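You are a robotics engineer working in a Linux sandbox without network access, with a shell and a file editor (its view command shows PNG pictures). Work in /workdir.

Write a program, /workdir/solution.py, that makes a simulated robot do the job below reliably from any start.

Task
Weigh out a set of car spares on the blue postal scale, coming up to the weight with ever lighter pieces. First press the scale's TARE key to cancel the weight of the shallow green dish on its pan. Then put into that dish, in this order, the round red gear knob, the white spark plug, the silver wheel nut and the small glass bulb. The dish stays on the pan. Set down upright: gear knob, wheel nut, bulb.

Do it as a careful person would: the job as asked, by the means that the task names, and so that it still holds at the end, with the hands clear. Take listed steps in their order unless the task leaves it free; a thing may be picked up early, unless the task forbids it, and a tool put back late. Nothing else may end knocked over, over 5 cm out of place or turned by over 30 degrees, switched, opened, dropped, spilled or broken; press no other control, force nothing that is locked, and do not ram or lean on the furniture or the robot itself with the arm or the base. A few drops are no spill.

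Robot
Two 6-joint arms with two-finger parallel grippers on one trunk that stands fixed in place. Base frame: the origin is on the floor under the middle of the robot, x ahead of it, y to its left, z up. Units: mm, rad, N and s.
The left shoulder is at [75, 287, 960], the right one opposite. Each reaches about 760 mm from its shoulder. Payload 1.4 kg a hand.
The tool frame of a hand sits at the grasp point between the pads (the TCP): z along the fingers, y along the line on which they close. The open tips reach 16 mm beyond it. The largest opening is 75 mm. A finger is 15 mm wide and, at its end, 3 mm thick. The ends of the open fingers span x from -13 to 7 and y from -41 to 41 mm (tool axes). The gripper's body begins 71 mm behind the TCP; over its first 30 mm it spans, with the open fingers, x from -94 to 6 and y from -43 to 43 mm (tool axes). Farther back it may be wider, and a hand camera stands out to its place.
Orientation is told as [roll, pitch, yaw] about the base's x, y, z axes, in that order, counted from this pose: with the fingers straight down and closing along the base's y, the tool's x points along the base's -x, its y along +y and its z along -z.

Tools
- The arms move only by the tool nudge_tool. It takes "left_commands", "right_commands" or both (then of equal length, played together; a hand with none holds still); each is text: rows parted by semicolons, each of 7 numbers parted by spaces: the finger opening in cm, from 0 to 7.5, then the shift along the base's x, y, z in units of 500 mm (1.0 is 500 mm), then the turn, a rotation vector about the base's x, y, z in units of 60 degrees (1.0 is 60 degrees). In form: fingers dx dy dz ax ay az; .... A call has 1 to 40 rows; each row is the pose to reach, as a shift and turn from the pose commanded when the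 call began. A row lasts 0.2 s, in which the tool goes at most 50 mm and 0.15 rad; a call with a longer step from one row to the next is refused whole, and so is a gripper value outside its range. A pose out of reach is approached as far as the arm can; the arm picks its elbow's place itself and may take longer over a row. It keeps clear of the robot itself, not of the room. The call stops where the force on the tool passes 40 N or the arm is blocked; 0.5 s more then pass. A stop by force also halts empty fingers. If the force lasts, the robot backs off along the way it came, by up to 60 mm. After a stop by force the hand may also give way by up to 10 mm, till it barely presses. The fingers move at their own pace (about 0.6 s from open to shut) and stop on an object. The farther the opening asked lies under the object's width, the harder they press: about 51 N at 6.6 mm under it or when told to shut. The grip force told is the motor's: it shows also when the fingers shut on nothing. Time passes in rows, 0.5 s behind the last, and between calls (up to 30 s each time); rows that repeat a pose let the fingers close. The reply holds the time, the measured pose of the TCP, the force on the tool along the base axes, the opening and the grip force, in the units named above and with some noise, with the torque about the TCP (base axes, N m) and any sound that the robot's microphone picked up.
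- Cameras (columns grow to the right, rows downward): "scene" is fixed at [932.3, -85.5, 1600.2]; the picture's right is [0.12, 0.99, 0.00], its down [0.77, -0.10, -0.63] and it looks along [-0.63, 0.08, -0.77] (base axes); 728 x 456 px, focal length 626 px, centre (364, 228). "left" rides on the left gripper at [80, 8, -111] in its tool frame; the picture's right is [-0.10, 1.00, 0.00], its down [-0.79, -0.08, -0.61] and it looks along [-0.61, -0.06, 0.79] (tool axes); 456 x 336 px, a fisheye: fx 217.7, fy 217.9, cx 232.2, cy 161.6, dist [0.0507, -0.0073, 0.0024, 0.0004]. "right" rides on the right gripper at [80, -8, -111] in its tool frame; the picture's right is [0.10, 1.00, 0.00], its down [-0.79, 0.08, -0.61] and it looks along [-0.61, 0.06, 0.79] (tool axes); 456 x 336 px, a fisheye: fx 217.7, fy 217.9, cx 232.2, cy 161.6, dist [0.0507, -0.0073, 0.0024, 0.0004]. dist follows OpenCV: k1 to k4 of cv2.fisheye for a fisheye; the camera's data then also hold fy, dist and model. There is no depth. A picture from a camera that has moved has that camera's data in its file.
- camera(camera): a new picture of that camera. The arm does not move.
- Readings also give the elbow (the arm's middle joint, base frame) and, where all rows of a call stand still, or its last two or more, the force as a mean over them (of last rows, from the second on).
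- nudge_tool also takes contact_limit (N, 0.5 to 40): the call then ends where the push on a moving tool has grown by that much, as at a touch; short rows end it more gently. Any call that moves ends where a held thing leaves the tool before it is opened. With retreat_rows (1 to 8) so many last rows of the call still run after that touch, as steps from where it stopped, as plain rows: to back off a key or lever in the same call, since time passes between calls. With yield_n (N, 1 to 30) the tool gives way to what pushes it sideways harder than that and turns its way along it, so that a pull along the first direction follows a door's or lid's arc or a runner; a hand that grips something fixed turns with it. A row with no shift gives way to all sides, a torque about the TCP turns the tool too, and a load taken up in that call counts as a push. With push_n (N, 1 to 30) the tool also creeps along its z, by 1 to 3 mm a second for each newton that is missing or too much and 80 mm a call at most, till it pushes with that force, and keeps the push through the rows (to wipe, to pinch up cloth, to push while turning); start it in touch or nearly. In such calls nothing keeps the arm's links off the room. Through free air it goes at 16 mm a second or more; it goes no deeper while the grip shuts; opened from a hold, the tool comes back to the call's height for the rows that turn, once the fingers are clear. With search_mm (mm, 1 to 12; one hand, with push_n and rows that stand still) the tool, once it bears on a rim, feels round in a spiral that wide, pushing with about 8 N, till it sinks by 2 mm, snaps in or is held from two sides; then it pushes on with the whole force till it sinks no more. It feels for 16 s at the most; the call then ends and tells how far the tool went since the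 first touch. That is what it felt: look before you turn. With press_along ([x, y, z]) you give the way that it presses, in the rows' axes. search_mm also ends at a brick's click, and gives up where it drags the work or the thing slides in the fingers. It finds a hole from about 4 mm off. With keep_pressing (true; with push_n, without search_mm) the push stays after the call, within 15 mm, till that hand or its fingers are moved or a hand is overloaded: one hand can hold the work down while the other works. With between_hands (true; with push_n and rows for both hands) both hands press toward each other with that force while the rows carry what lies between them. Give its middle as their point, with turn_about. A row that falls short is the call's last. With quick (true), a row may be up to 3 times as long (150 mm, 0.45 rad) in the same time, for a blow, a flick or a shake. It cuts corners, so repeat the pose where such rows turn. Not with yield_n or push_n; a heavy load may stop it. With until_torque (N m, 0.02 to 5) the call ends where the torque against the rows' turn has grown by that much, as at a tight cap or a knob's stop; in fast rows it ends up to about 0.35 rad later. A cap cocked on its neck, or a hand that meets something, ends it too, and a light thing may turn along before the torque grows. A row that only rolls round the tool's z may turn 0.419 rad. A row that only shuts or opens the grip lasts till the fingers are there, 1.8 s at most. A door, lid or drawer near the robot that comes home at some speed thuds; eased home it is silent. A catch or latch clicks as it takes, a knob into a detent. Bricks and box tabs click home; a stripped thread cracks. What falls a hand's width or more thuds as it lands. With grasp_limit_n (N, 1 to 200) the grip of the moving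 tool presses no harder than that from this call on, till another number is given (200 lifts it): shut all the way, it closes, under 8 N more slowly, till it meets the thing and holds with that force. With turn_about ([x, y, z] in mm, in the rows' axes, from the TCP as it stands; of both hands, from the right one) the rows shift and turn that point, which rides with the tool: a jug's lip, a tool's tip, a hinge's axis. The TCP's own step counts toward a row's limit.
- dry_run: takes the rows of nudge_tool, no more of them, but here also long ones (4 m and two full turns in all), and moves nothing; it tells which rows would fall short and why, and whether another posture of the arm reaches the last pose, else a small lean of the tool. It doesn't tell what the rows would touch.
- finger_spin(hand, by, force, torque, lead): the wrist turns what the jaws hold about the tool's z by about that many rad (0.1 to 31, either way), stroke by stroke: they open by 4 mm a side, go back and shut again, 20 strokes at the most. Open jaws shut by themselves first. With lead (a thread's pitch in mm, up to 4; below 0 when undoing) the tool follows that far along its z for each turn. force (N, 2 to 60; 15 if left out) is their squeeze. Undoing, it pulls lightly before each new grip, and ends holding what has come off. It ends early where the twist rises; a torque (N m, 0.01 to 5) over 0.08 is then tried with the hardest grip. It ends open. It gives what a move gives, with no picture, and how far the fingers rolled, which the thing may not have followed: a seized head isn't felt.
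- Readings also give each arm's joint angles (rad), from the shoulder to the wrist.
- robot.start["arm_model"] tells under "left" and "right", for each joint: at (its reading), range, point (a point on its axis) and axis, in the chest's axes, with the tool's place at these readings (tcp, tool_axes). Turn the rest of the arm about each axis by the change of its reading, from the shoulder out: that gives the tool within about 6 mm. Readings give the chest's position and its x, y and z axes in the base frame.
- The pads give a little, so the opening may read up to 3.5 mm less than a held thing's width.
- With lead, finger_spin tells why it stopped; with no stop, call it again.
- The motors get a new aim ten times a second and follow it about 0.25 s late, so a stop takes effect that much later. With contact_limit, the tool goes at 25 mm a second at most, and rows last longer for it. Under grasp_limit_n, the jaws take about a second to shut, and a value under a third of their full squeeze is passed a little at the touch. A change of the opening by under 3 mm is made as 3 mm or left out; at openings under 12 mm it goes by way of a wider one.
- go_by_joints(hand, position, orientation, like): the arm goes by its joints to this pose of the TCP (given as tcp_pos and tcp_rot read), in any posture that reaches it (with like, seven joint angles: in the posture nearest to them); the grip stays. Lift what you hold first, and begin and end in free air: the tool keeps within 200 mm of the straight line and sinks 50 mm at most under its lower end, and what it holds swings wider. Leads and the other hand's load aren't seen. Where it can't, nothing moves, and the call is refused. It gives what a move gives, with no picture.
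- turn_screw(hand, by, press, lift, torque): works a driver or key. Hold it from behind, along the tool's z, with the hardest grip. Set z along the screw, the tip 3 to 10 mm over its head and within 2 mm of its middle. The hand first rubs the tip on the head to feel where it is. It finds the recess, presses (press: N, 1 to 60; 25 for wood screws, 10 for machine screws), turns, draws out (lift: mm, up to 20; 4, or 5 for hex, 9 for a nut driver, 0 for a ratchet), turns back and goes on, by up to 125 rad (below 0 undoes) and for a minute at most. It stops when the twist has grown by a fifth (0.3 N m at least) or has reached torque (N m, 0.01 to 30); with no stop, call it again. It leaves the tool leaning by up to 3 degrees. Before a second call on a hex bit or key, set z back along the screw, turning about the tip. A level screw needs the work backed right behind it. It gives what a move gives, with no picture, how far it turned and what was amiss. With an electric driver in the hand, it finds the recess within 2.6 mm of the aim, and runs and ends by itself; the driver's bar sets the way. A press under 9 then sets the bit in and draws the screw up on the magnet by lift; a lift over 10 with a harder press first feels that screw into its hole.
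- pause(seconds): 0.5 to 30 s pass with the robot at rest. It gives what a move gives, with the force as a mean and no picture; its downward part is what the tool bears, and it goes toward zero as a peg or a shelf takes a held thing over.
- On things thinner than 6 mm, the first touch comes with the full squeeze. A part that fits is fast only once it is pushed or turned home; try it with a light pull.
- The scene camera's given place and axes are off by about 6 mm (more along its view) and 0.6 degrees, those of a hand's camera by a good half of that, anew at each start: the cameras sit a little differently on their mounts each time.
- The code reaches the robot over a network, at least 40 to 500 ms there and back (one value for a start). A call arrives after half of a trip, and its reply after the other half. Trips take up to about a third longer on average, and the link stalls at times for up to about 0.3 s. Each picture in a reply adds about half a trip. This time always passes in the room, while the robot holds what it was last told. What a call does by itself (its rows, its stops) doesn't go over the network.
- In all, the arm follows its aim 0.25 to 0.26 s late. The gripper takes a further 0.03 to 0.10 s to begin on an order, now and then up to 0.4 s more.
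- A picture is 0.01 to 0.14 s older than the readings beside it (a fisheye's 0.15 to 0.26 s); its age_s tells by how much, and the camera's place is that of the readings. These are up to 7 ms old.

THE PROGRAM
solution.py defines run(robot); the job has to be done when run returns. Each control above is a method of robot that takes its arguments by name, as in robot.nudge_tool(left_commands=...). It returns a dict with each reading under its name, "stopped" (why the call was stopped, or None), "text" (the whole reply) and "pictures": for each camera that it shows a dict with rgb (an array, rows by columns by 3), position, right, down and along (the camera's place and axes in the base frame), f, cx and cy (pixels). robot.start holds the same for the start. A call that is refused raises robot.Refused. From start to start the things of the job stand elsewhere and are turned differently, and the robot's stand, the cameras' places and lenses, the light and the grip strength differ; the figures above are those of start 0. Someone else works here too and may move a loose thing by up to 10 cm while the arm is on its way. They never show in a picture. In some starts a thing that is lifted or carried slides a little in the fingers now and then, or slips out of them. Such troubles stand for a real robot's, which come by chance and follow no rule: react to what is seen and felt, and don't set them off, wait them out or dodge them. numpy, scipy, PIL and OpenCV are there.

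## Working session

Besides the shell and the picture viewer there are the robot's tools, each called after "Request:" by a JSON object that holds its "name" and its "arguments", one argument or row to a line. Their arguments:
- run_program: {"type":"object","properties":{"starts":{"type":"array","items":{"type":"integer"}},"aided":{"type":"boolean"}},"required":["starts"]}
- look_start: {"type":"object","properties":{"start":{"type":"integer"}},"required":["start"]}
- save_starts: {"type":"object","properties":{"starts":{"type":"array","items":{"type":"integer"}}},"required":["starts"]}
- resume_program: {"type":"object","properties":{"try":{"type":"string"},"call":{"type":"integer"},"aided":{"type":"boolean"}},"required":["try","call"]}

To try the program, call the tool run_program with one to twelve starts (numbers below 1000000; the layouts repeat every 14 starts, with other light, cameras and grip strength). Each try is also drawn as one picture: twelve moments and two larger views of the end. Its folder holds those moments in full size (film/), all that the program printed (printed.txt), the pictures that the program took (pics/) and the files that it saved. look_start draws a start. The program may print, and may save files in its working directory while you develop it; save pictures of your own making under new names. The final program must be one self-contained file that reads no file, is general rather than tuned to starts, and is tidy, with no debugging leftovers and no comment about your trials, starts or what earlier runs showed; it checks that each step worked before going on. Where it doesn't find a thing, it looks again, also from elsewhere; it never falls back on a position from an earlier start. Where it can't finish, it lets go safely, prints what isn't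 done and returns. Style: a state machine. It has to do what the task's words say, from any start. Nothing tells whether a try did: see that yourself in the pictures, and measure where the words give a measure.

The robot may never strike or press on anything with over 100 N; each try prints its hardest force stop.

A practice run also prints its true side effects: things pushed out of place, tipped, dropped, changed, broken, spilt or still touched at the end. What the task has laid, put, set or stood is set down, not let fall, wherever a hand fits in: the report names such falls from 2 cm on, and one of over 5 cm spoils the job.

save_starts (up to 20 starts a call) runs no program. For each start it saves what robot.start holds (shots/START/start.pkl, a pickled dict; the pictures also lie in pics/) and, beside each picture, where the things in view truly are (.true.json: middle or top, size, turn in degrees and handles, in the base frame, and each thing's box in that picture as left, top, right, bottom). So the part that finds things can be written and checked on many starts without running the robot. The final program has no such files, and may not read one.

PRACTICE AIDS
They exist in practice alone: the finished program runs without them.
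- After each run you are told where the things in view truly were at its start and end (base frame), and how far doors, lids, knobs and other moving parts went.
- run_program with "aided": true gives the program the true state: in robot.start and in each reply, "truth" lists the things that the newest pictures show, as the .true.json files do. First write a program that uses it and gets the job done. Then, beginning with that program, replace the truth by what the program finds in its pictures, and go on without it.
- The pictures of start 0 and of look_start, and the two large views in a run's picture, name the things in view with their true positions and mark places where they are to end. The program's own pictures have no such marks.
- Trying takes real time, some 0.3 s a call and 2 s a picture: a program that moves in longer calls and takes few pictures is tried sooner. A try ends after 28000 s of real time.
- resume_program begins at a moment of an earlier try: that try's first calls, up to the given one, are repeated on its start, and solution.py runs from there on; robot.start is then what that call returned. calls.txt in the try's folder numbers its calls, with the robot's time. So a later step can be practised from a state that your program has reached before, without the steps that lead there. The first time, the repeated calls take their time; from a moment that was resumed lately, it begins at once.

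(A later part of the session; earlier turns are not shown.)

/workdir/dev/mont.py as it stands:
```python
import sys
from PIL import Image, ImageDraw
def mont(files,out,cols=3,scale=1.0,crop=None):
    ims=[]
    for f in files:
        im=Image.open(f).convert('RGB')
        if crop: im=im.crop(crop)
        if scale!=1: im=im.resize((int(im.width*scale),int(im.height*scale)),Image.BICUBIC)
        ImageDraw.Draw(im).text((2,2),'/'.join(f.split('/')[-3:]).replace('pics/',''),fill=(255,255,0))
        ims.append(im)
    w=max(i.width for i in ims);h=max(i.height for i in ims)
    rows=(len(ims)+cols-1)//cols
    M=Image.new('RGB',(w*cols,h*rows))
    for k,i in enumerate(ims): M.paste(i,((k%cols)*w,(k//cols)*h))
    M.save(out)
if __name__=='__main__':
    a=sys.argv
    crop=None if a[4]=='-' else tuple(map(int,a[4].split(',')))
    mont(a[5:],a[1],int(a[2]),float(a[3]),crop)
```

```bash
cd /workdir; cat runs/003_start0/printed.txt | head; python3 - <<'EOF'
import pickle,numpy as np
np.set_printoptions(suppress=True,linewidth=200,precision=3)
log=pickle.load(open('runs/003_start0/log.pkl','rb'))
for k,h,c,r in log:
    if k=='move':
        print(h[0],c[0],'%.1f'%c[1][2],'err',np.round(np.array(r[h+'_tcp_pos'])-c[0],1),np.array(r[h+'_tcp_rot'])-c[1],'F',r[h+'_force'],r['t'],r['stopped'] or '',[kk for kk in r if kk not in log[1][3]])
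    elif k=='cam':
        d=[t for t in r['truth'] if t['name']=='coin dish' and 'centre' in t]
        if d and d[0]['centre']!=[523.0,-21.0,822.0]: print('      dish',d[0]['centre'])
EOF
```

```text
r [ 400. -200.  950.] 0.0 err [-1.5  1.   0.7] [ 0.003 -0.005  0.002] F [-4.5, -0.2, -1.2] 2.1  []
r [413. -71. 900.] 0.0 err [-0.4 -0.1  2.2] [ 0.009 -0.003  0.007] F [-2.6, -2.7, -0.7] 4.2  []
r [413. -71. 870.] 0.0 err [2.1 2.2 4.8] [ 0.012 -0.008  0.005] F [1.1, 0.1, 1.9] 6.2  []
r [483. -21. 920.] 0.0 err [-34.6 -23.3 -19.6] [ 0.014 -0.01   0.005] F [-0.8, -1.3, 1.0] 7.9  ['right hand out of reach, approached as far as the arm can']
r [523. -51. 880.] -0.7 err [-40.  -24.8 -31.2] [-0.007  0.002  0.012] F [5.2, 3.2, 0.0] 10.7  []
r [523. -51. 880.] 0.7 err [-39.1 -27.  -25. ] [ 0.005 -0.01  -0.593] F [0.9, 0.2, 0.6] 13.4  ['right hand out of reach, approached as far as the arm can']
r [523. -21. 900.] -1.4 err [-38.4 -34.9 -35.5] [-0.007 -0.012 -0.204] F [7.2, 3.2, 0.8] 17.8  ['right hand out of reach, approached as far as the arm can']
r [523. -21. 900.] 1.4 err [-39.5 -36.2 -27.9] [ 0.007 -0.01  -1.848] F [-2.2, -2.3, -0.6] 21.1  ['right hand out of reach, approached as far as the arm can']
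r [573. -21. 880.] 0.0 err [-49.8 -34.2 -34.1] [-0.002 -0.012 -1.63 ] F [12.0, 5.3, 1.6] 24.4  ['right hand out of reach, approached as far as the arm can']
r [ 423. -191.  900.] 0.0 err [-47.8 -33.2 -30.3] [ 0.003 -0.014 -1.641] F [2.8, 1.7, -0.1] 27.6  []
r [ 423. -191.  870.] 0.9 err [-46.7 -36.1 -26.5] [ 0.005 -0.011 -1.654] F [-1.6, -1.1, 0.3] 30.7  []
r [ 573. -191.  890.] 0.9 err [-45.9 -31.7 -23.4] [ 0.007 -0.012 -1.647] F [-8.6, -0.6, -0.7] 33.4  []
r [ 573. -191.  890.] -0.0 err [-47.7 -34.2 -33.8] [-0.007 -0.007 -1.632] F [6.1, -0.1, -0.2] 36.6  []
r [ 583. -321.  890.] 1.3 err [-45.8 -28.2 -21.4] [ 0.012 -0.033 -1.706] F [-2.4, 0.9, 2.0] 39.9  ['right hand out of reach, approached as far as the arm can']
r [ 423. -321.  890.] 0.9 err [-47.9 -31.4 -30.8] [ 0.005 -0.007 -1.691] F [3.8, 0.1, -0.3] 42.7  []
r [ 423. -321.  950.] 0.0 err [-50.1 -28.2 -34.6] [-0.007 -0.007 -1.695] F [0.1, 1.2, -1.8] 45.8  []
r [423.  29. 930.] 0.0 err [ -51.7 -173.1  -21.3] [ 0.    -0.007 -1.696] F [-3.3, -2.3, -1.4] 48.5  ['right hand out of reach, approached as far as the arm can']
r [ 480. -220.  900.] 0.0 err [ -48.5 -173.   -20.8] [ 0.01  -0.019 -1.704] F [-4.7, 2.1, -0.9] 51.9  []
r [ 480. -220.  890.] 0.0 err [ -45.3 -174.   -16.9] [ 0.019 -0.021 -1.703] F [0.8, 0.1, 1.7] 53.2  []
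r [ 480. -220.  887.] 0.0 err [ -46.7 -173.9  -16.3] [ 0.016 -0.021 -1.704] F [1.6, -0.2, 1.7] 54.6  []
r [ 480. -220.  884.] 0.0 err [ -46.8 -174.5  -17.1] [ 0.018 -0.021 -1.702] F [0.6, 0.8, 2.6] 55.9  []
r [ 480. -220.  881.] 0.0 err [ -46.3 -174.7  -16.5] [ 0.018 -0.021 -1.702] F [0.5, 0.8, 1.1] 57.3  []
r [ 480. -220.  884.] 0.0 err [ -46.9 -174.7  -19.2] [ 0.014 -0.021 -1.702] F [-0.5, 0.7, 1.0] 58.6  []
r [ 480. -220.  887.] 0.0 err [ -49.3 -174.3  -22.1] [ 0.005 -0.019 -1.702] F [-2.1, 1.9, -0.7] 60.0  []
r [ 480. -220.  890.] 0.0 err [ -50.5 -173.6  -23.9] [-0.002 -0.018 -1.702] F [-1.4, 1.3, -1.6] 61.4  []
r [ 480. -220.  893.] 0.0 err [ -51.5 -173.4  -25.2] [-0.007 -0.016 -1.702] F [-1.2, 0.5, -2.3] 62.8  []
r [ 480. -220.  896.] 0.0 err [ -51.4 -173.9  -26.2] [-0.009 -0.016 -1.702] F [-0.6, 1.3, -1.7] 64.1  []
r [ 480. -220.  899.] 0.0 err [ -51.4 -174.1  -27.3] [-0.011 -0.016 -1.701] F [0.5, 0.3, -2.9] 65.5  []
r [ 480. -220.  902.] 0.0 err [ -50.8 -173.8  -27. ] [-0.009 -0.016 -1.701] F [0.4, -0.2, -1.4] 66.8  []
r [ 480. -220.  905.] 0.0 err [ -52.2 -173.5  -27. ] [-0.012 -0.014 -1.701] F [-0.1, 0.7, -2.3] 68.2  []
r [ 480. -220.  900.] 0.0 err [ -50.7 -174.7  -22.5] [-0.005 -0.016 -1.702] F [1.3, 0.4, -0.7] 69.5  []
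r [ 470. -220.  900.] 0.0 err [ -50.1 -174.4  -23. ] [-0.005 -0.016 -1.702] F [4.4, -0.3, 0.6] 70.9  []
r [ 467. -220.  900.] 0.0 err [ -50.  -175.2  -23.2] [-0.007 -0.016 -1.702] F [4.2, -0.3, -0.5] 72.3  []
r [ 464. -220.  900.] 0.0 err [ -49.7 -174.8  -22.2] [-0.005 -0.018 -1.702] F [4.6, -1.2, 0.8] 73.6  []
r [ 461. -220.  900.] 0.0 err [ -49.  -173.8  -23.5] [-0.007 -0.016 -1.701] F [3.5, -0.2, -0.2] 75.0  []
r [ 464. -220.  900.] 0.0 err [ -51.9 -173.6  -23.6] [-0.007 -0.016 -1.7  ] F [-1.1, 0.1, -1.3] 76.3  []
r [ 467. -220.  900.] 0.0 err [ -51.8 -174.7  -20.6] [ 0.004 -0.019 -1.7  ] F [-3.2, 1.8, 0.1] 77.7  []
r [ 470. -220.  900.] 0.0 err [ -51.4 -175.2  -19. ] [ 0.01  -0.021 -1.698] F [-4.6, 1.4, -0.6] 79.1  []
r [ 473. -220.  900.] 0.0 err [ -51.6 -175.6  -19.5] [ 0.009 -0.02  -1.698] F [-4.0, 0.4, 0.1] 80.4  []
r [ 476. -220.  900.] 0.0 err [ -51.1 -176.7  -18.7] [ 0.01  -0.021 -1.698] F [-4.6, 0.5, -0.9] 81.8  []
r [ 479. -220.  900.] 0.0 err [ -52.3 -176.1  -18.2] [ 0.01  -0.02  -1.698] F [-4.6, 0.9, -1.3] 83.1  []
r [ 482. -220.  900.] 0.0 err [ -51.3 -176.1  -19.5] [ 0.01  -0.02  -1.698] F [-3.7, 1.2, -0.7] 84.5  []
r [ 485. -220.  900.] 0.0 err [ -51.7 -175.7  -19.1] [ 0.01  -0.02  -1.698] F [-4.2, 1.3, -0.2] 85.8  []
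r [ 480. -220.  900.] 0.0 err [ -48.7 -175.7  -20.8] [ 0.005 -0.019 -1.7  ] F [3.4, -1.5, 0.0] 87.2  []
r [ 480. -230.  900.] 0.0 err [ -50.1 -171.6  -19.9] [ 0.005 -0.019 -1.7  ] F [-2.6, 1.6, -0.9] 88.6  []
r [ 480. -233.  900.] 0.0 err [ -49.1 -173.2  -17.9] [ 0.01  -0.021 -1.702] F [-3.6, 1.5, 0.0] 90.0  []
r [ 480. -236.  900.] 0.0 err [ -50.  -173.1  -18.5] [ 0.009 -0.021 -1.702] F [-3.7, 1.8, -1.6] 91.3  []
r [ 480. -239.  900.] 0.0 err [ -50.2 -173.2  -18.2] [ 0.009 -0.021 -1.702] F [-3.5, 1.9, -0.6] 92.7  []
r [ 480. -236.  900.] 0.0 err [ -49.8 -174.8  -18.1] [ 0.01  -0.021 -1.7  ] F [-0.7, -0.3, 0.3] 94.0  []
r [ 480. -233.  900.] 0.0 err [ -49.7 -176.5  -18.5] [ 0.009 -0.021 -1.698] F [2.0, -1.3, 1.0] 95.4  []
r [ 480. -230.  900.] 0.0 err [ -50.2 -177.3  -19.6] [ 0.005 -0.019 -1.698] F [2.0, -1.6, 0.5] 96.8  []
r [ 480. -227.  900.] 0.0 err [ -50.9 -176.8  -21.7] [ 0.    -0.017 -1.698] F [2.5, -2.1, 0.5] 98.1  []
r [ 480. -224.  900.] 0.0 err [ -51.1 -176.8  -23.1] [-0.004 -0.018 -1.698] F [3.8, -1.5, 0.7] 99.5  []
r [ 480. -221.  900.] 0.0 err [ -51.3 -175.8  -23.8] [-0.005 -0.016 -1.697] F [3.1, -2.6, 0.2] 100.9  []
r [ 480. -218.  900.] 0.0 err [ -50.4 -176.2  -23.5] [-0.005 -0.016 -1.698] F [4.2, -1.7, 0.7] 102.2  []
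r [ 480. -215.  900.] 0.0 err [ -51.  -176.1  -23.7] [-0.005 -0.016 -1.698] F [2.9, -1.4, 0.2] 103.6  []
r [ 480. -220.  900.] 0.0 err [ -51.5 -173.4  -23.5] [-0.005 -0.016 -1.7  ] F [0.4, 0.7, -0.9] 104.9  []
r [ 300. -250.  980.] 0.0 err [ -48.  -177.   -17.8] [ 0.006 -0.021 -1.701] F [3.6, -1.4, 0.6] 107.5  []
l [400. 200. 950.] 0.0 err [-1.9 -1.7  1.6] [ 0.    -0.002  0.004] F [-3.9, 1.2, -1.1] 110.1  ["left joints allow a turn about the tool's z of"]
l [413.  29. 900.] 0.0 err [-1.8  1.7  3.3] [-0.01  -0.007 -0.005] F [-6.1, 4.4, -1.4] 112.4  ["left joints allow a turn about the tool's z of"]
l [413.  29. 870.] 0.0 err [ 0.1 -0.1  7. ] [-0.01  -0.009 -0.005] F [0.2, 1.1, 1.1] 114.4  ["left joints allow a turn about the tool's z of"]
l [483. -21. 920.] 0.0 err [-47.8  34.9 -30.7] [-0.01  -0.009 -0.004] F [-7.1, 5.2, -1.1] 115.9  ['left hand out of reach, approached as far as the arm can', "left joints allow a turn about the tool's z of"]
l [523.   9. 880.] 0.7 err [-50.6  36.5 -39.7] [ 0.007  0.    -0.005] F [8.2, -3.8, 0.2] 118.6  ["left joints allow a turn about the tool's z of"]
l [523.   9. 880.] -0.7 err [-48.1  36.9 -31.8] [-0.01  -0.019  0.712] F [-1.4, 0.9, 0.9] 121.2  ['left hand out of reach, approached as far as the arm can', "left joints allow a turn about the tool's z of"]
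l [523. -21. 900.] 1.4 err [-49.5  46.9 -46.7] [ 0.012 -0.012  0.138] F [1.9, -1.1, -1.1] 125.1  ['left hand out of reach, approached as far as the arm can', "left joints allow a turn about the tool's z of"]
l [523. -21. 900.] -1.4 err [-48.9  47.9 -36.7] [-0.019 -0.017  1.847] F [-5.0, 3.0, -0.1] 128.2  ['left hand out of reach, approached as far as the arm can', "left joints allow a turn about the tool's z of"]
l [573. -21. 880.] 0.0 err [-62.1  44.8 -38.8] [ 0.    -0.003  1.564] F [6.5, -4.3, 1.3] 131.6  ['left hand out of reach, approached as far as the arm can', "left joints allow a turn about the tool's z of"]
      dish [546.0, -23.0, 822.0]
l [423. 149. 900.] 0.0 err [-58.9  46.3 -39.4] [ 0.003 -0.004  1.588] F [4.5, -1.6, 0.3] 134.7  ["left joints allow a turn about the tool's z of"]
      dish [522.0, 30.0, 822.0]
l [423. 149. 870.] -0.9 err [-60.   48.3 -38.7] [-0.004 -0.004  1.589] F [-1.6, -0.4, 0.6] 137.8  ["left joints allow a turn about the tool's z of"]
      dish [522.0, 30.0, 822.0]
l [573. 149. 890.] -0.9 err [-57.2  46.8 -33.5] [-0.014 -0.016  1.584] F [-8.2, 1.2, -0.1] 140.6  ["left joints allow a turn about the tool's z of"]
      dish [522.0, 30.0, 822.0]
l [573. 149. 890.] 0.0 err [-59.7  47.  -44.5] [ 0.01  -0.004  1.574] F [5.7, -0.9, -0.7] 143.7  ["left joints allow a turn about the tool's z of"]
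      dish [522.0, 30.0, 822.0]
l [583. 279. 890.] -1.3 err [-55.7  46.7 -32.9] [-0.007 -0.024  1.585] F [0.5, -0.6, 0.5] 147.5  ["left joints allow a turn about the tool's z of"]
      dish [522.0, 30.0, 822.0]
l [423. 279. 890.] -0.9 err [-59.   47.5 -39.9] [0.    0.004 1.577] F [3.3, 1.4, -0.6] 150.2  ["left joints allow a turn about the tool's z of"]
      dish [522.0, 30.0, 822.0]
l [423. 279. 950.] 0.0 err [-58.   46.3 -41.7] [ 0.    -0.002  1.576] F [2.3, -0.7, -1.2] 153.3  ["left joints allow a turn about the tool's z of"]
      dish [522.0, 30.0, 822.0]
l [423. -71. 930.] 0.0 err [-60.  170.7 -30.3] [-0.011  0.003  1.58 ] F [-4.6, 2.2, -0.6] 156.1  ['left hand out of reach, approached as far as the arm can', "left joints allow a turn about the tool's z of"]
      dish [522.0, 30.0, 822.0]
l [480. 220. 900.] 0.0 err [-58.9 169.9 -28.5] [-0.007 -0.016  1.585] F [-3.3, -1.3, -0.2] 159.6  ["left joints allow a turn about the tool's z of"]
l [480. 220. 890.] 0.0 err [-55.8 170.9 -25.6] [-0.012 -0.018  1.583] F [0.7, -0.4, 1.4] 161.0  ["left joints allow a turn about the tool's z of"]
l [480. 220. 887.] 0.0 err [-56.6 170.4 -24.6] [-0.01  -0.018  1.583] F [-0.4, -0.5, 1.9] 162.3  ["left joints allow a turn about the tool's z of"]
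l [480. 220. 884.] 0.0 err [-57.6 170.2 -27.2] [-0.007 -0.016  1.583] F [-2.1, -1.0, 0.6] 163.7  ["left joints allow a turn about the tool's z of"]
l [480. 220. 881.] 0.0 err [-56.6 171.  -25.8] [-0.012 -0.017  1.583] F [0.4, -0.5, 1.0] 165.1  ["left joints allow a turn about the tool's z of"]
l [480. 220. 884.] 0.0 err [-56.8 171.1 -28.6] [-0.012 -0.017  1.583] F [1.3, -0.3, 0.6] 166.4  ["left joints allow a turn about the tool's z of"]
l [480. 220. 887.] 0.0 err [-58.7 170.4 -31.5] [-0.003 -0.016  1.583] F [-0.7, -0.2, -0.5] 167.8  ["left joints allow a turn about the tool's z of"]
l [480. 220. 890.] 0.0 err [-60.8 169.5 -33.7] [ 0.006 -0.013  1.583] F [-2.2, -1.0, -1.0] 169.1  ["left joints allow a turn about the tool's z of"]
l [480. 220. 893.] 0.0 err [-60.2 170.  -34.4] [ 0.006 -0.011  1.583] F [-1.6, -1.3, -1.0] 170.5  ["left joints allow a turn about the tool's z of"]
l [480. 220. 896.] 0.0 err [-60.5 169.9 -36. ] [ 0.009 -0.01   1.581] F [-2.0, -0.6, -1.8] 171.9  ["left joints allow a turn about the tool's z of"]
l [480. 220. 899.] 0.0 err [-60.9 169.4 -36.8] [ 0.012 -0.008  1.582] F [-0.2, 0.7, -1.4] 173.2  ["left joints allow a turn about the tool's z of"]
l [480. 220. 902.] 0.0 err [-61.8 169.2 -38.3] [ 0.016 -0.007  1.581] F [0.8, 0.4, -2.3] 174.6  ["left joints allow a turn about the tool's z of"]
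l [480. 220. 905.] 0.0 err [-61.3 169.7 -39.6] [ 0.016 -0.007  1.583] F [-0.3, -0.2, -1.7] 175.9  ["left joints allow a turn about the tool's z of"]
l [480. 220. 900.] 0.0 err [-59.7 170.4 -34.8] [ 0.008 -0.01   1.581] F [3.3, 0.6, -0.1] 177.3  ["left joints allow a turn about the tool's z of"]
l [470. 220. 900.] 0.0 err [-59.5 170.5 -34.7] [ 0.014 -0.009  1.581] F [4.3, 1.8, -0.5] 178.6  ["left joints allow a turn about the tool's z of"]
l [467. 220. 900.] 0.0 err [-58.2 170.3 -34.7] [ 0.012 -0.009  1.581] F [4.6, 1.1, -0.5] 180.0  ["left joints allow a turn about the tool's z of"]
l [464. 220. 900.] 0.0 err [-58.9 169.8 -35.5] [ 0.014 -0.009  1.581] F [1.3, 0.3, -2.1] 181.4  ["left joints allow a turn about the tool's z of"]
l [461. 220. 900.] 0.0 err [-59.4 170.4 -35. ] [ 0.012 -0.009  1.581] F [5.5, 0.6, 0.0] 182.8  ["left joints allow a turn about the tool's z of"]
l [464. 220. 900.] 0.0 err [-62.3 169.9 -35.1] [ 0.012 -0.009  1.579] F [-0.4, -1.6, -1.8] 184.1  ["left joints allow a turn about the tool's z of"]
l [467. 220. 900.] 0.0 err [-60.1 170.2 -31.5] [-0.004 -0.009  1.58 ] F [2.5, 0.8, 0.0] 185.5  ["left joints allow a turn about the tool's z of"]
l [470. 220. 900.] 0.0 err [-60.7 171.  -29.7] [-0.009 -0.011  1.578] F [-3.7, -1.6, -0.1] 186.9  ["left joints allow a turn about the tool's z of"]
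l [473. 220. 900.] 0.0 err [-60.4 171.8 -29.1] [-0.012 -0.013  1.578] F [-4.4, -1.3, -0.8] 188.3  ["left joints allow a turn about the tool's z of"]
l [476. 220. 900.] 0.0 err [-59.5 172.  -29.3] [-0.012 -0.012  1.576] F [-4.2, -0.9, -0.8] 189.6  ["left joints allow a turn about the tool's z of"]
l [479. 220. 900.] 0.0 err [-60.  170.9 -29.3] [-0.011 -0.012  1.574] F [-4.1, -0.5, 0.4] 191.0  ["left joints allow a turn about the tool's z of"]
l [482. 220. 900.] 0.0 err [-59.5 171.2 -30. ] [-0.011 -0.012  1.574] F [-4.9, -1.7, -0.6] 192.3  ["left joints allow a turn about the tool's z of"]
l [485. 220. 900.] 0.0 err [-59.4 171.5 -29.7] [-0.011 -0.012  1.574] F [-4.6, -0.9, 0.0] 193.7  ["left joints allow a turn about the tool's z of"]
l [480. 220. 900.] 0.0 err [-58.7 171.1 -32.6] [ 0.    -0.009  1.578] F [2.5, 2.1, -0.1] 195.1  ["left joints allow a turn about the tool's z of"]
l [480. 210. 900.] 0.0 err [-59.7 172.3 -34.7] [ 0.007 -0.005  1.576] F [4.4, 2.0, 0.0] 196.4  ["left joints allow a turn about the tool's z of"]
l [480. 207. 900.] 0.0 err [-60.7 172.5 -34.7] [ 0.009 -0.005  1.576] F [3.7, 1.4, -0.2] 197.8  ["left joints allow a turn about the tool's z of"]
l [480. 204. 900.] 0.0 err [-59.6 171.3 -34.3] [ 0.009 -0.005  1.574] F [4.1, 2.3, -0.1] 199.1  ["left joints allow a turn about the tool's z of"]
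l [480. 201. 900.] 0.0 err [-59.8 171.5 -35.6] [ 0.009 -0.004  1.576] F [3.9, 2.2, -1.5] 200.5  ["left joints allow a turn about the tool's z of"]
l [480. 204. 900.] 0.0 err [-60.3 169.8 -35.6] [ 0.009 -0.003  1.578] F [2.3, 1.0, -0.9] 201.8  ["left joints allow a turn about the tool's z of"]
l [480. 207. 900.] 0.0 err [-60.6 168.4 -35.4] [ 0.011 -0.003  1.579] F [0.3, -0.6, -1.2] 203.2  ["left joints allow a turn about the tool's z of"]
l [480. 210. 900.] 0.0 err [-60.8 168.5 -35. ] [ 0.007 -0.005  1.581] F [-1.8, -0.4, -1.5] 204.6  ["left joints allow a turn about the tool's z of"]
l [480. 213. 900.] 0.0 err [-60.1 169.  -33.8] [ 0.002 -0.007  1.581] F [-1.6, -1.4, -0.2] 205.9  ["left joints allow a turn about the tool's z of"]
l [480. 216. 900.] 0.0 err [-59.7 169.4 -32.3] [-0.002 -0.009  1.581] F [-2.7, -2.0, -0.1] 207.3  ["left joints allow a turn about the tool's z of"]
l [480. 219. 900.] 0.0 err [-59.4 170.2 -31.3] [-0.005 -0.01   1.582] F [-3.2, -2.6, -0.2] 208.6  ["left joints allow a turn about the tool's z of"]
l [480. 222. 900.] 0.0 err [-59. 170. -31.] [-0.009 -0.01   1.581] F [-3.8, -2.1, -0.7] 210.0  ["left joints allow a turn about the tool's z of"]
l [480. 225. 900.] 0.0 err [-59.5 169.5 -30.7] [-0.009 -0.012  1.581] F [-3.9, -1.8, 0.4] 211.4  ["left joints allow a turn about the tool's z of"]
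l [480. 220. 900.] 0.0 err [-58.6 172.7 -30.6] [-0.011 -0.012  1.578] F [-0.9, -0.9, -0.1] 212.8  ["left joints allow a turn about the tool's z of"]
l [300. 250. 980.] 0.0 err [-59.2 172.6 -31.9] [-0.002 -0.012  1.581] F [2.6, 1.5, 1.9] 215.4  ["left joints allow a turn about the tool's z of"]
```

```bash
cd /workdir; cat > dev/kin.py <<'EOF'
import numpy as np
from scipy.spatial.transform import Rotation as Rot
DOWN=np.diag([-1.,1,-1])
def rotv(v): return Rot.from_rotvec(v).as_matrix()
class Kin:
    def __init__(s,st,h):
        m=st['arm_model'][h]; s.idx=[0,1,3,4,5,6]
        C=np.array(st['chest axes']).T; c=np.array(st['chest position'])
        s.at=np.array(m['at'])[s.idx]; s.range=np.array(m['range'])[s.idx]
        s.pt=np.array(m['point'])[s.idx]@C.T+c; s.ax=np.array(m['axis'])[s.idx]@C.T
        s.ax/=np.linalg.norm(s.ax,axis=1)[:,None]
        s.tcp=C@np.array(m['tcp'])+c; s.R=C@np.array(m['tool_axes']).T
    def fk(s,q):
        R=np.eye(3);t=np.zeros(3);P=[];A=[]
        for i in range(6):
            P.append(R@s.pt[i]+t);A.append(R@s.ax[i])
            Ri=rotv(s.ax[i]*(q[i]-s.at[i])); t=t+R@(s.pt[i]-Ri@s.pt[i]); R=R@Ri
        p=R@s.tcp+t;P=np.array(P);A=np.array(A)
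        return p,R@s.R,np.vstack([np.cross(A,p-P).T,A.T]),P
    def ik(s,p,R,q=None):
        q=(s.at if q is None else q).copy()
        W=np.array([1,1,1,200,200,200.])
        for it in range(60):
            pp,RR,J,_=s.fk(q)
            e=np.r_[p-pp,Rot.from_matrix(R@RR.T).as_rotvec()]*W
            if np.abs(e).max()<0.01: return q,True
            J=J*W[:,None]
            d=np.linalg.solve(J.T@J+25*np.eye(6),J.T@e); q=q+d*min(1,0.3/np.abs(d).max())
        return q,False
EOF
python3 - <<'EOF'
import sys;sys.path.insert(0,'dev')
from kin import *
import pickle
np.set_printoptions(suppress=True,linewidth=200,precision=3)
log=pickle.load(open('runs/003_start0/log.pkl','rb'))
st=log[0][3]
for h in ('right','left'):
    K=Kin(st,h); E=[]
    for k,hh,c,r in log:
        if k=='move' and hh==h:
            q=np.array(r[h+'_joint angles'])[K.idx]; p,R,J,_=K.fk(q)
            E.append(np.r_[p-r[h+'_tcp_pos'],Rot.from_matrix(R@(Rot.from_euler('xyz',r[h+'_tcp_rot']).as_matrix()@DOWN).T).as_rotvec()*1000])
            if r['stopped'] and h=='right': print(q,r[h+'_tcp_pos'])
    print(h,np.abs(E).max(0),np.std(E,0))
K=Kin(st,'right')
print(K.range)
for z in (790,830,860,900,950):
    for tilt in (0,10,20,30):
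        ok=[]
        q=None
        for r in range(160,800,10):
            R=rotv([0,-np.radians(tilt),0])@DOWN
            q,c=K.ik(np.array([60+r,-300,z]),R,q)
            if c and (q>K.range[:,0]).all() and (q<K.range[:,1]).all(): ok.append(r)
        print(z,tilt,ok[0] if ok else None,ok[-1] if ok else None,end=' | ')
    print()
EOF
```

```text
right [0.517 0.923 0.597 1.926 2.035 2.757] [0.219 0.259 0.245 0.737 0.902 1.068]
left [0.638 0.702 0.575 2.289 2.66  2.528] [0.262 0.257 0.241 0.814 0.89  1.13 ]
[[-2.583  3.019]
 [-1.536  2.059]
 [ 0.035  3.054]
 [-1.536  1.536]
 [ 0.035  3.107]
 [-2.059  2.059]]
790 0 160 480 | 790 10 160 520 | 790 20 160 570 | 790 30 170 610 | 
830 0 160 480 | 830 10 160 520 | 830 20 160 560 | 830 30 160 600 | 
860 0 160 470 | 860 10 160 510 | 860 20 160 550 | 860 30 160 600 | 
900 0 160 450 | 900 10 160 500 | 900 20 160 540 | 900 30 160 580 | 
950 0 160 410 | 950 10 160 470 | 950 20 160 520 | 950 30 160 560 | 
```

```bash
cd /workdir; ls runs/003_start2/pics | head -12; python3 - <<'EOF'
import pickle,numpy as np
log=pickle.load(open('runs/003_start2/log.pkl','rb'))
c=[l for l in log if l[0]=='cam']
print(c[0][3]['truth'][:3]); print(len(c[0][3]['truth']))
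print({k:v for k,v in c[0][3]['pictures']['right'].items() if k!='rgb'})
for l in log:
    if l[0]=='move' and len(l[3])>len(log[1][3]): print([ (k,v) for k,v in l[3].items() if k not in log[1][3]][:2]); break
for l in log:
    if l[0]=='move' and 'reach' in l[3]['text']: print([t for t in l[3]['text'].split('\n') if 'reach' in t], l[3]['stopped']); break
EOF
python3 dev/mont.py /tmp/a.png 2 1 - runs/003_start2/film/0[2-5]*.png
```

```text
000_left.json
000_left.png
000_right.json
000_right.png
000_scene.json
000_scene.png
003_right.json
003_right.png
006_right.json
006_right.png
008_right.json
008_right.png
[{'name': 'postal scale tare key', 'centre': [475.0, -63.0, 809.0], 'handles': [[475.0, -63.0, 811.0]], 'moves': 'slides', 'axis': [0.0, 0.0, -1.0], 'now': -0.0, 'shut_open': [0.0, 3.0]}, {'name': 'gear knob', 'centre': [552.0, -313.0, 804.0], 'size': [44.0, 44.0, 48.0], 'yaw': 3.0, 'tilt': 0, 'foot_top_z': [780.0, 828.0]}, {'name': 'coin dish', 'top': [587.0, -5.0, 819.0], 'size': [158.0, 108.0], 'yaw': 1.0}]
12
{'position': array([ 385.9,  -91.1, 1014.6]), 'right': array([-0.1061,  0.9939,  0.0286]), 'down': array([0.7394, 0.0596, 0.6707]), 'along': array([ 0.6649,  0.0923, -0.7413]), 'f': 217.7, 'cx': 232.2, 'cy': 161.6, 'fy': 217.9, 'dist': array([ 0.0507, -0.0073,  0.0024,  0.0004]), 'model': 'fisheye', 'age_s': 0.2}
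[('left hand out of reach, approached as far as the arm can', 'row 10 (row 10: joint 6 at its end (1 is at the shoulder); short by 3.0 mm and 0.035 rad)'), ("left joints allow a turn about the tool's z of", [4.189, 0.0])]
['right hand out of reach, approached as far as the arm can: row 5 (row 5: joint 4 at its end (1 is at the shoulder); short by 9.0 mm and 0.0 rad)'] None
```

View /tmp/a.png

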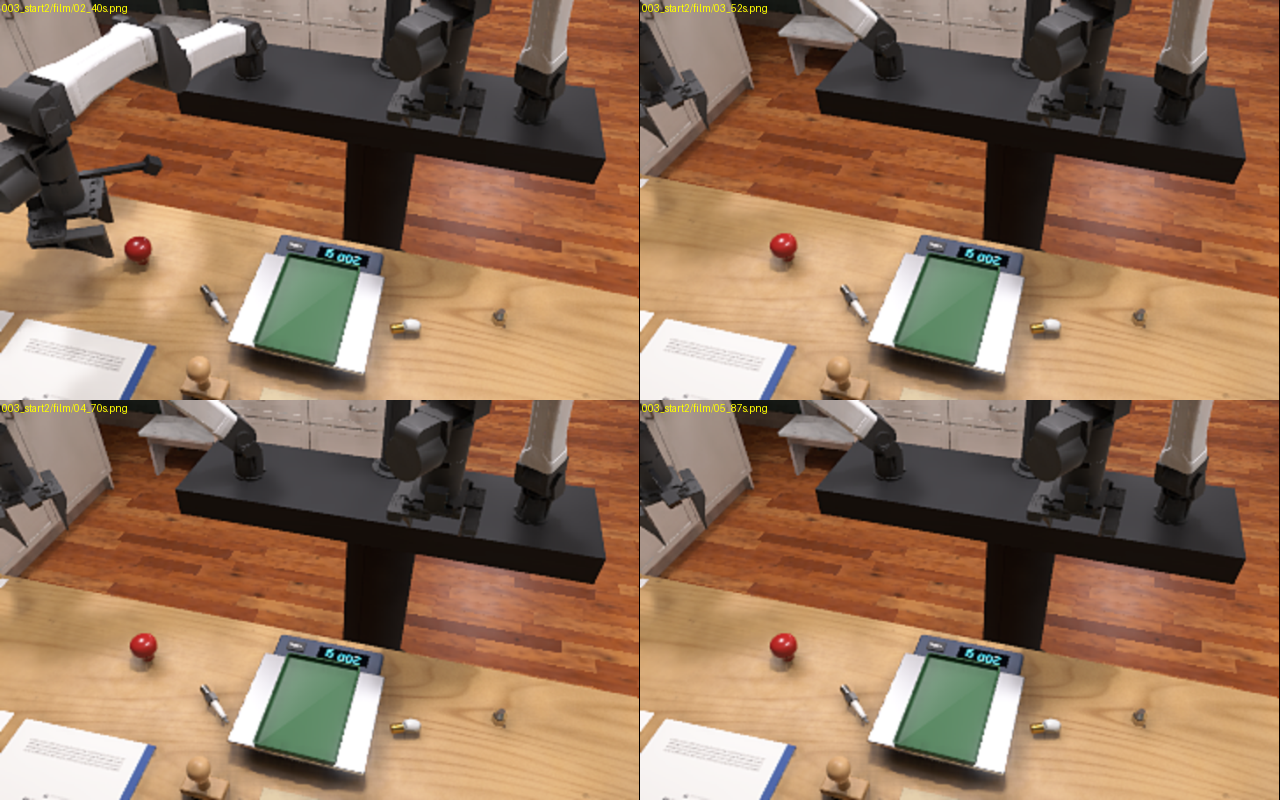

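```bash
cd /workdir; python3 - <<'EOF'
import sys;sys.path.insert(0,'dev')
from kin import *
import pickle
np.set_printoptions(suppress=True,linewidth=200,precision=1)
from PIL import Image, ImageDraw
im=Image.new('RGB',(1500,800),'white');dr=ImageDraw.Draw(im)
row=0
for s in range(4):
  log=pickle.load(open(f'runs/003_start{s}/log.pkl','rb'))
  st=log[0][3]
  for h in ('right','left'):
    K=Kin(st,h)
    L=[(c,r) for k,hh,c,r in log if k=='move' and hh==h][17:-1]
    if any('reach' in r['text'] for c,r in L[1:]): continue
    off=np.mean([np.array(r[h+'_tcp_pos'])-c[0] for c,r in L],0)
    e=np.mean([r[h+'_tcp_rot'] for c,r in L],0); R=Rot.from_euler('xyz',e).as_matrix()@DOWN
    q0=np.array(L[0][1][h+'_joint angles'])[K.idx]
    qc=np.array([K.ik(c[0]+off,R,q0)[0] for c,r in L]); qm=np.array([np.array(r[h+'_joint angles'])[K.idx] for c,r in L])
    lag=(qc-qm)*1000
    tau=np.array([K.fk(q)[2].T@np.r_[np.array(r[h+'_force'])/1000,r[h+'_moment']] *[1,1,1,1,1,1] for q,(c,r) in zip(qm,L)])
    print(s,h,'half range',(np.percentile(lag,92,0)-np.percentile(lag,8,0))/2,'kp',np.array([np.polyfit(lag[:,j]/1000,tau[:,j],1)[0] for j in range(6)]),'res mrad',np.array([np.std(lag[:,j]-np.polyval(np.polyfit(tau[:,j],lag[:,j],1),tau[:,j])) for j in range(6)]))
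    if row<3:
      for j in range(6):
        x=(qc[:,j]-qc[:,j].mean())*1000*1.5+125+250*j; y=-(qm[:,j]-qc[:,j].mean())*1000*1.5+130+260*row
        dr.line(list(zip(x,y)),fill='blue')
        for a,b in zip(x,y): dr.ellipse([a-1.5,b-1.5,a+1.5,b+1.5],fill='red')
    row+=1
im.save('/tmp/a.png')
EOF
```

```text
0 right half range [ 4.6 12.5  9.8  6.   0.1  7.6] kp [ -46.2    8.  -133.6  133.2  -83.7   -2.4] res mrad [2.7 9.  3.8 2.7 0.1 5.4]
0 left half range [ 4.1 14.1  9.8  8.   2.6  7.9] kp [ -22.9    3.1 -102.    76.8    9.3   -6. ] res mrad [ 3.  10.8  5.   4.7  2.5  5.5]
1 right half range [ 5.5 14.  10.9  7.8  0.6  6.8] kp [ -43.7   11.4 -124.5  110.8  126.5   -3.3] res mrad [ 3.4 10.2  4.4  4.   0.4  5.7]
1 left half range [ 4.6 13.7  8.1  4.4  1.   7. ] kp [ -41.6    0.8 -142.8  123.9   35.    -5.8] res mrad [ 2.7 10.8  2.9  2.7  0.8  5.2]
2 right half range [ 4.6 16.4 11.   5.5  0.1  6. ] kp [ -79.8   28.3 -145.5  197.1  383.7    2.2] res mrad [ 2.6 10.5  4.3  2.6  0.   4.7]
2 left half range [ 4.8 15.   9.5  6.8  0.6  6.9] kp [ -39.2   26.  -165.5  173.    76.9   -2.6] res mrad [ 3.2 10.1  3.9  3.   0.5  5.2]
3 right half range [ 4.  16.3 11.   7.   1.1  4.8] kp [ -41.9   18.6 -139.8  146.7   50.    -1.3] res mrad [ 2.5 11.   3.6  3.2  0.8  3.7]
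3 left half range [ 4.3 14.  10.8  7.6  1.2  6.7] kp [ -48.3    4.2 -103.7   88.2   21.3   -7.6] res mrad [ 2.8 10.8  4.6  4.3  0.9  5. ]
```

View /tmp/a.png

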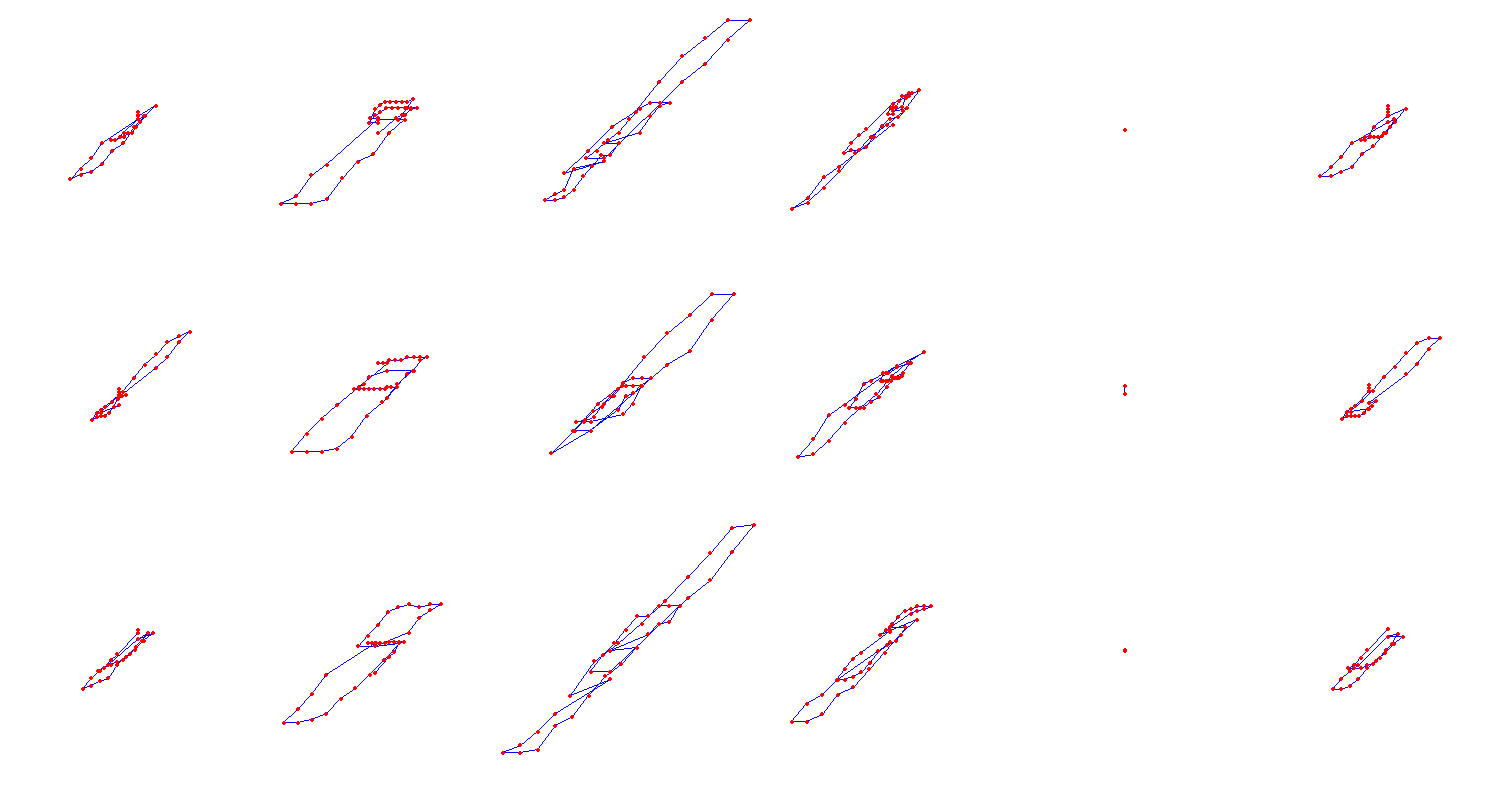

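```bash
cd /workdir; cat > dev/arm0.py <<'EOF'
import numpy as np, pickle
from scipy.spatial.transform import Rotation as Rot
DOWN=np.diag([-1.,1,-1])
def rotv(v): return Rot.from_rotvec(v).as_matrix()
def logR(R): return Rot.from_matrix(R).as_rotvec()
PLAY=np.array([4,14,9,6,5,6])/1000
LOG=[]
class Arm:
    def __init__(s,robot,h):
        st=robot.start; s.robot=robot; s.h=h
        m=st['arm_model'][h]; s.idx=[0,1,3,4,5,6]
        C=np.array(st['chest axes']).T; c=np.array(st['chest position'])
        s.at=np.array(m['at'])[s.idx]; s.range=np.array(m['range'])[s.idx]
        s.pt=np.array(m['point'])[s.idx]@C.T+c; s.ax=np.array(m['axis'])[s.idx]@C.T
        s.ax/=np.linalg.norm(s.ax,axis=1)[:,None]
        s.tcp=C@np.array(m['tcp'])+c; s.R0=C@np.array(m['tool_axes']).T
        s.slack=np.zeros(6); s.g=75; s.read(st)
    def read(s,r):
        h=s.h; s.r=r; s.q=np.array(r[h+'_joint angles'])[s.idx]; s.p=np.array(r[h+'_tcp_pos']); s.R=Rot.from_euler('xyz',r[h+'_tcp_rot']).as_matrix()@DOWN
    def fk(s,q):
        R=np.eye(3);t=np.zeros(3);P=[];A=[]
        for i in range(6):
            P.append(R@s.pt[i]+t);A.append(R@s.ax[i])
            Ri=rotv(s.ax[i]*(q[i]-s.at[i])); t=t+R@(s.pt[i]-Ri@s.pt[i]); R=R@Ri
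        p=R@s.tcp+t;P=np.array(P);A=np.array(A)
        return p,R@s.R0,np.vstack([np.cross(A,p-P).T,A.T])
    def ik(s,p,R,q=None,margin=0.05):
        q=(s.at if q is None else q).copy()
        W=np.array([1,1,1,200,200,200.])
        for it in range(60):
            pp,RR,J=s.fk(q)
            e=np.r_[p-pp,logR(R@RR.T)]*W
            if np.abs(e).max()<0.01:
                return q if (q>s.range[:,0]+margin).all() and (q<s.range[:,1]-margin).all() else None
            J=J*W[:,None]
            d=np.linalg.solve(J.T@J+25*np.eye(6),J.T@e); q=q+d*min(1,0.3/np.abs(d).max())
    def az(s,p): return np.arctan2(p[1]-s.pt[0][1],p[0]-s.pt[0][0])
    def go(s,p,R,g=None,step=30,hold=0,**kw):
        if g is not None: s.g=g
        q0=s.ik(s.p,s.R,s.q,-1); q1=s.ik(np.array(p,float),R,q0)
        if q1 is None: return None
        d=q1-q0; sl=np.where(np.abs(d)>0.001,np.sign(d)*PLAY,s.slack)
        a=q0+s.slack; b=q1+sl
        pa,Ra,_=s.fk(a)
        n=1
        while True:
            F=[s.fk(a+(b-a)*i/n) for i in range(n+1)]
            if max(max(np.linalg.norm(x[0]-y[0])/step,np.linalg.norm(logR(x[1]@y[1].T))/0.12) for x,y in zip(F,F[1:]))<=1: break
            n+=1
        rows=[' '.join('%.6f'%v for v in [s.g/10,*((f[0]-pa)/500),*(logR(f[1]@Ra.T)/(np.pi/3))]) for f in F[1:]+F[-1:]*hold]
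        r=s.robot.nudge_tool(**{s.h+'_commands':';'.join(rows)},**kw)
        s.read(r); qn=s.ik(s.p,s.R,s.q,-1)
        s.slack=np.clip(b-qn,-PLAY,PLAY)
        LOG.append(('move',s.h,dict(p=np.array(p,float),R=R,a=a,b=b,q0=q0,q1=q1,qn=qn),r))
        if r['stopped'] or 'reach' in r['text']: print(s.h,p,r['stopped'],[t for t in r['text'].split('\n') if 'reach' in t])
        return r
def ori(head,lean,roll=0): return rotv([0,0,head])@rotv([0,-lean,0])@rotv([roll,0,0])@DOWN
EOF
cat dev/arm0.py > solution.py; cat >> solution.py <<'EOF'
def run(robot):
    st=robot.start; LOG.append(('start',None,None,st))
    rng=np.random.default_rng(int(st['pictures']['scene']['position'][0]*10))
    T={t['name']:t for t in st['truth'] if 'centre' in t}
    A={h:Arm(robot,h) for h in ('left','right')}
    def cam(c,tag):
        r=robot.camera(camera=c); LOG.append(('cam',c,dict(tag=tag,r=A[c].r if c in A else None),r))
        T.update({t['name']:t for t in r['truth'] if 'centre' in t})
    def visit(a,name,off,rel,lean,g=75):
        p=np.array(T[name]['centre'])+off
        for l in np.arange(lean,50,5):
            R=ori(a.az(p)+rel,np.radians(l))
            if a.ik(p,R,a.q) is not None:
                a.go(p,R,g); cam(a.h,name); return
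    for h,s,names in (('right',-1,['gear knob','spark plug']),('left',1,['wheel nut','tail lamp bulb'])):
        a=A[h]
        a.go([400,s*250,950],ori(0,0.1)); cam(h,'over')
        K='postal scale tare key'; D='coin dish'
        visit(a,K,[0,0,110],0,0); visit(a,K,[0,0,55],0,10,0 if h=='right' else 75)
        visit(a,D,[-40,s*25,100],0,20); visit(a,D,[-40,s*25,60],0,25); visit(a,D,[-40,s*25,75],rng.uniform(-1,1),25)
        visit(a,D,[-60,s*60,110],0,25)
        for n in names:
            rel=rng.uniform(-1.2,1.2) if n in ('spark plug','tail lamp bulb') else 0
            lean=rng.uniform(10,30)
            visit(a,n,[0,0,120],0,lean); visit(a,n,[0,0,85],rel,lean); visit(a,n,[0,0,60],rel,lean)
            p=np.array(T[n]['centre'])+[-30,0,130]; a.go(p,ori(a.az(p),0.6))
        a.go([350,s*300,1000],ori(0,0.1)); cam('scene','scene')
    pickle.dump(LOG,open('log.pkl','wb'))
EOF
```

```text
(no output)
```

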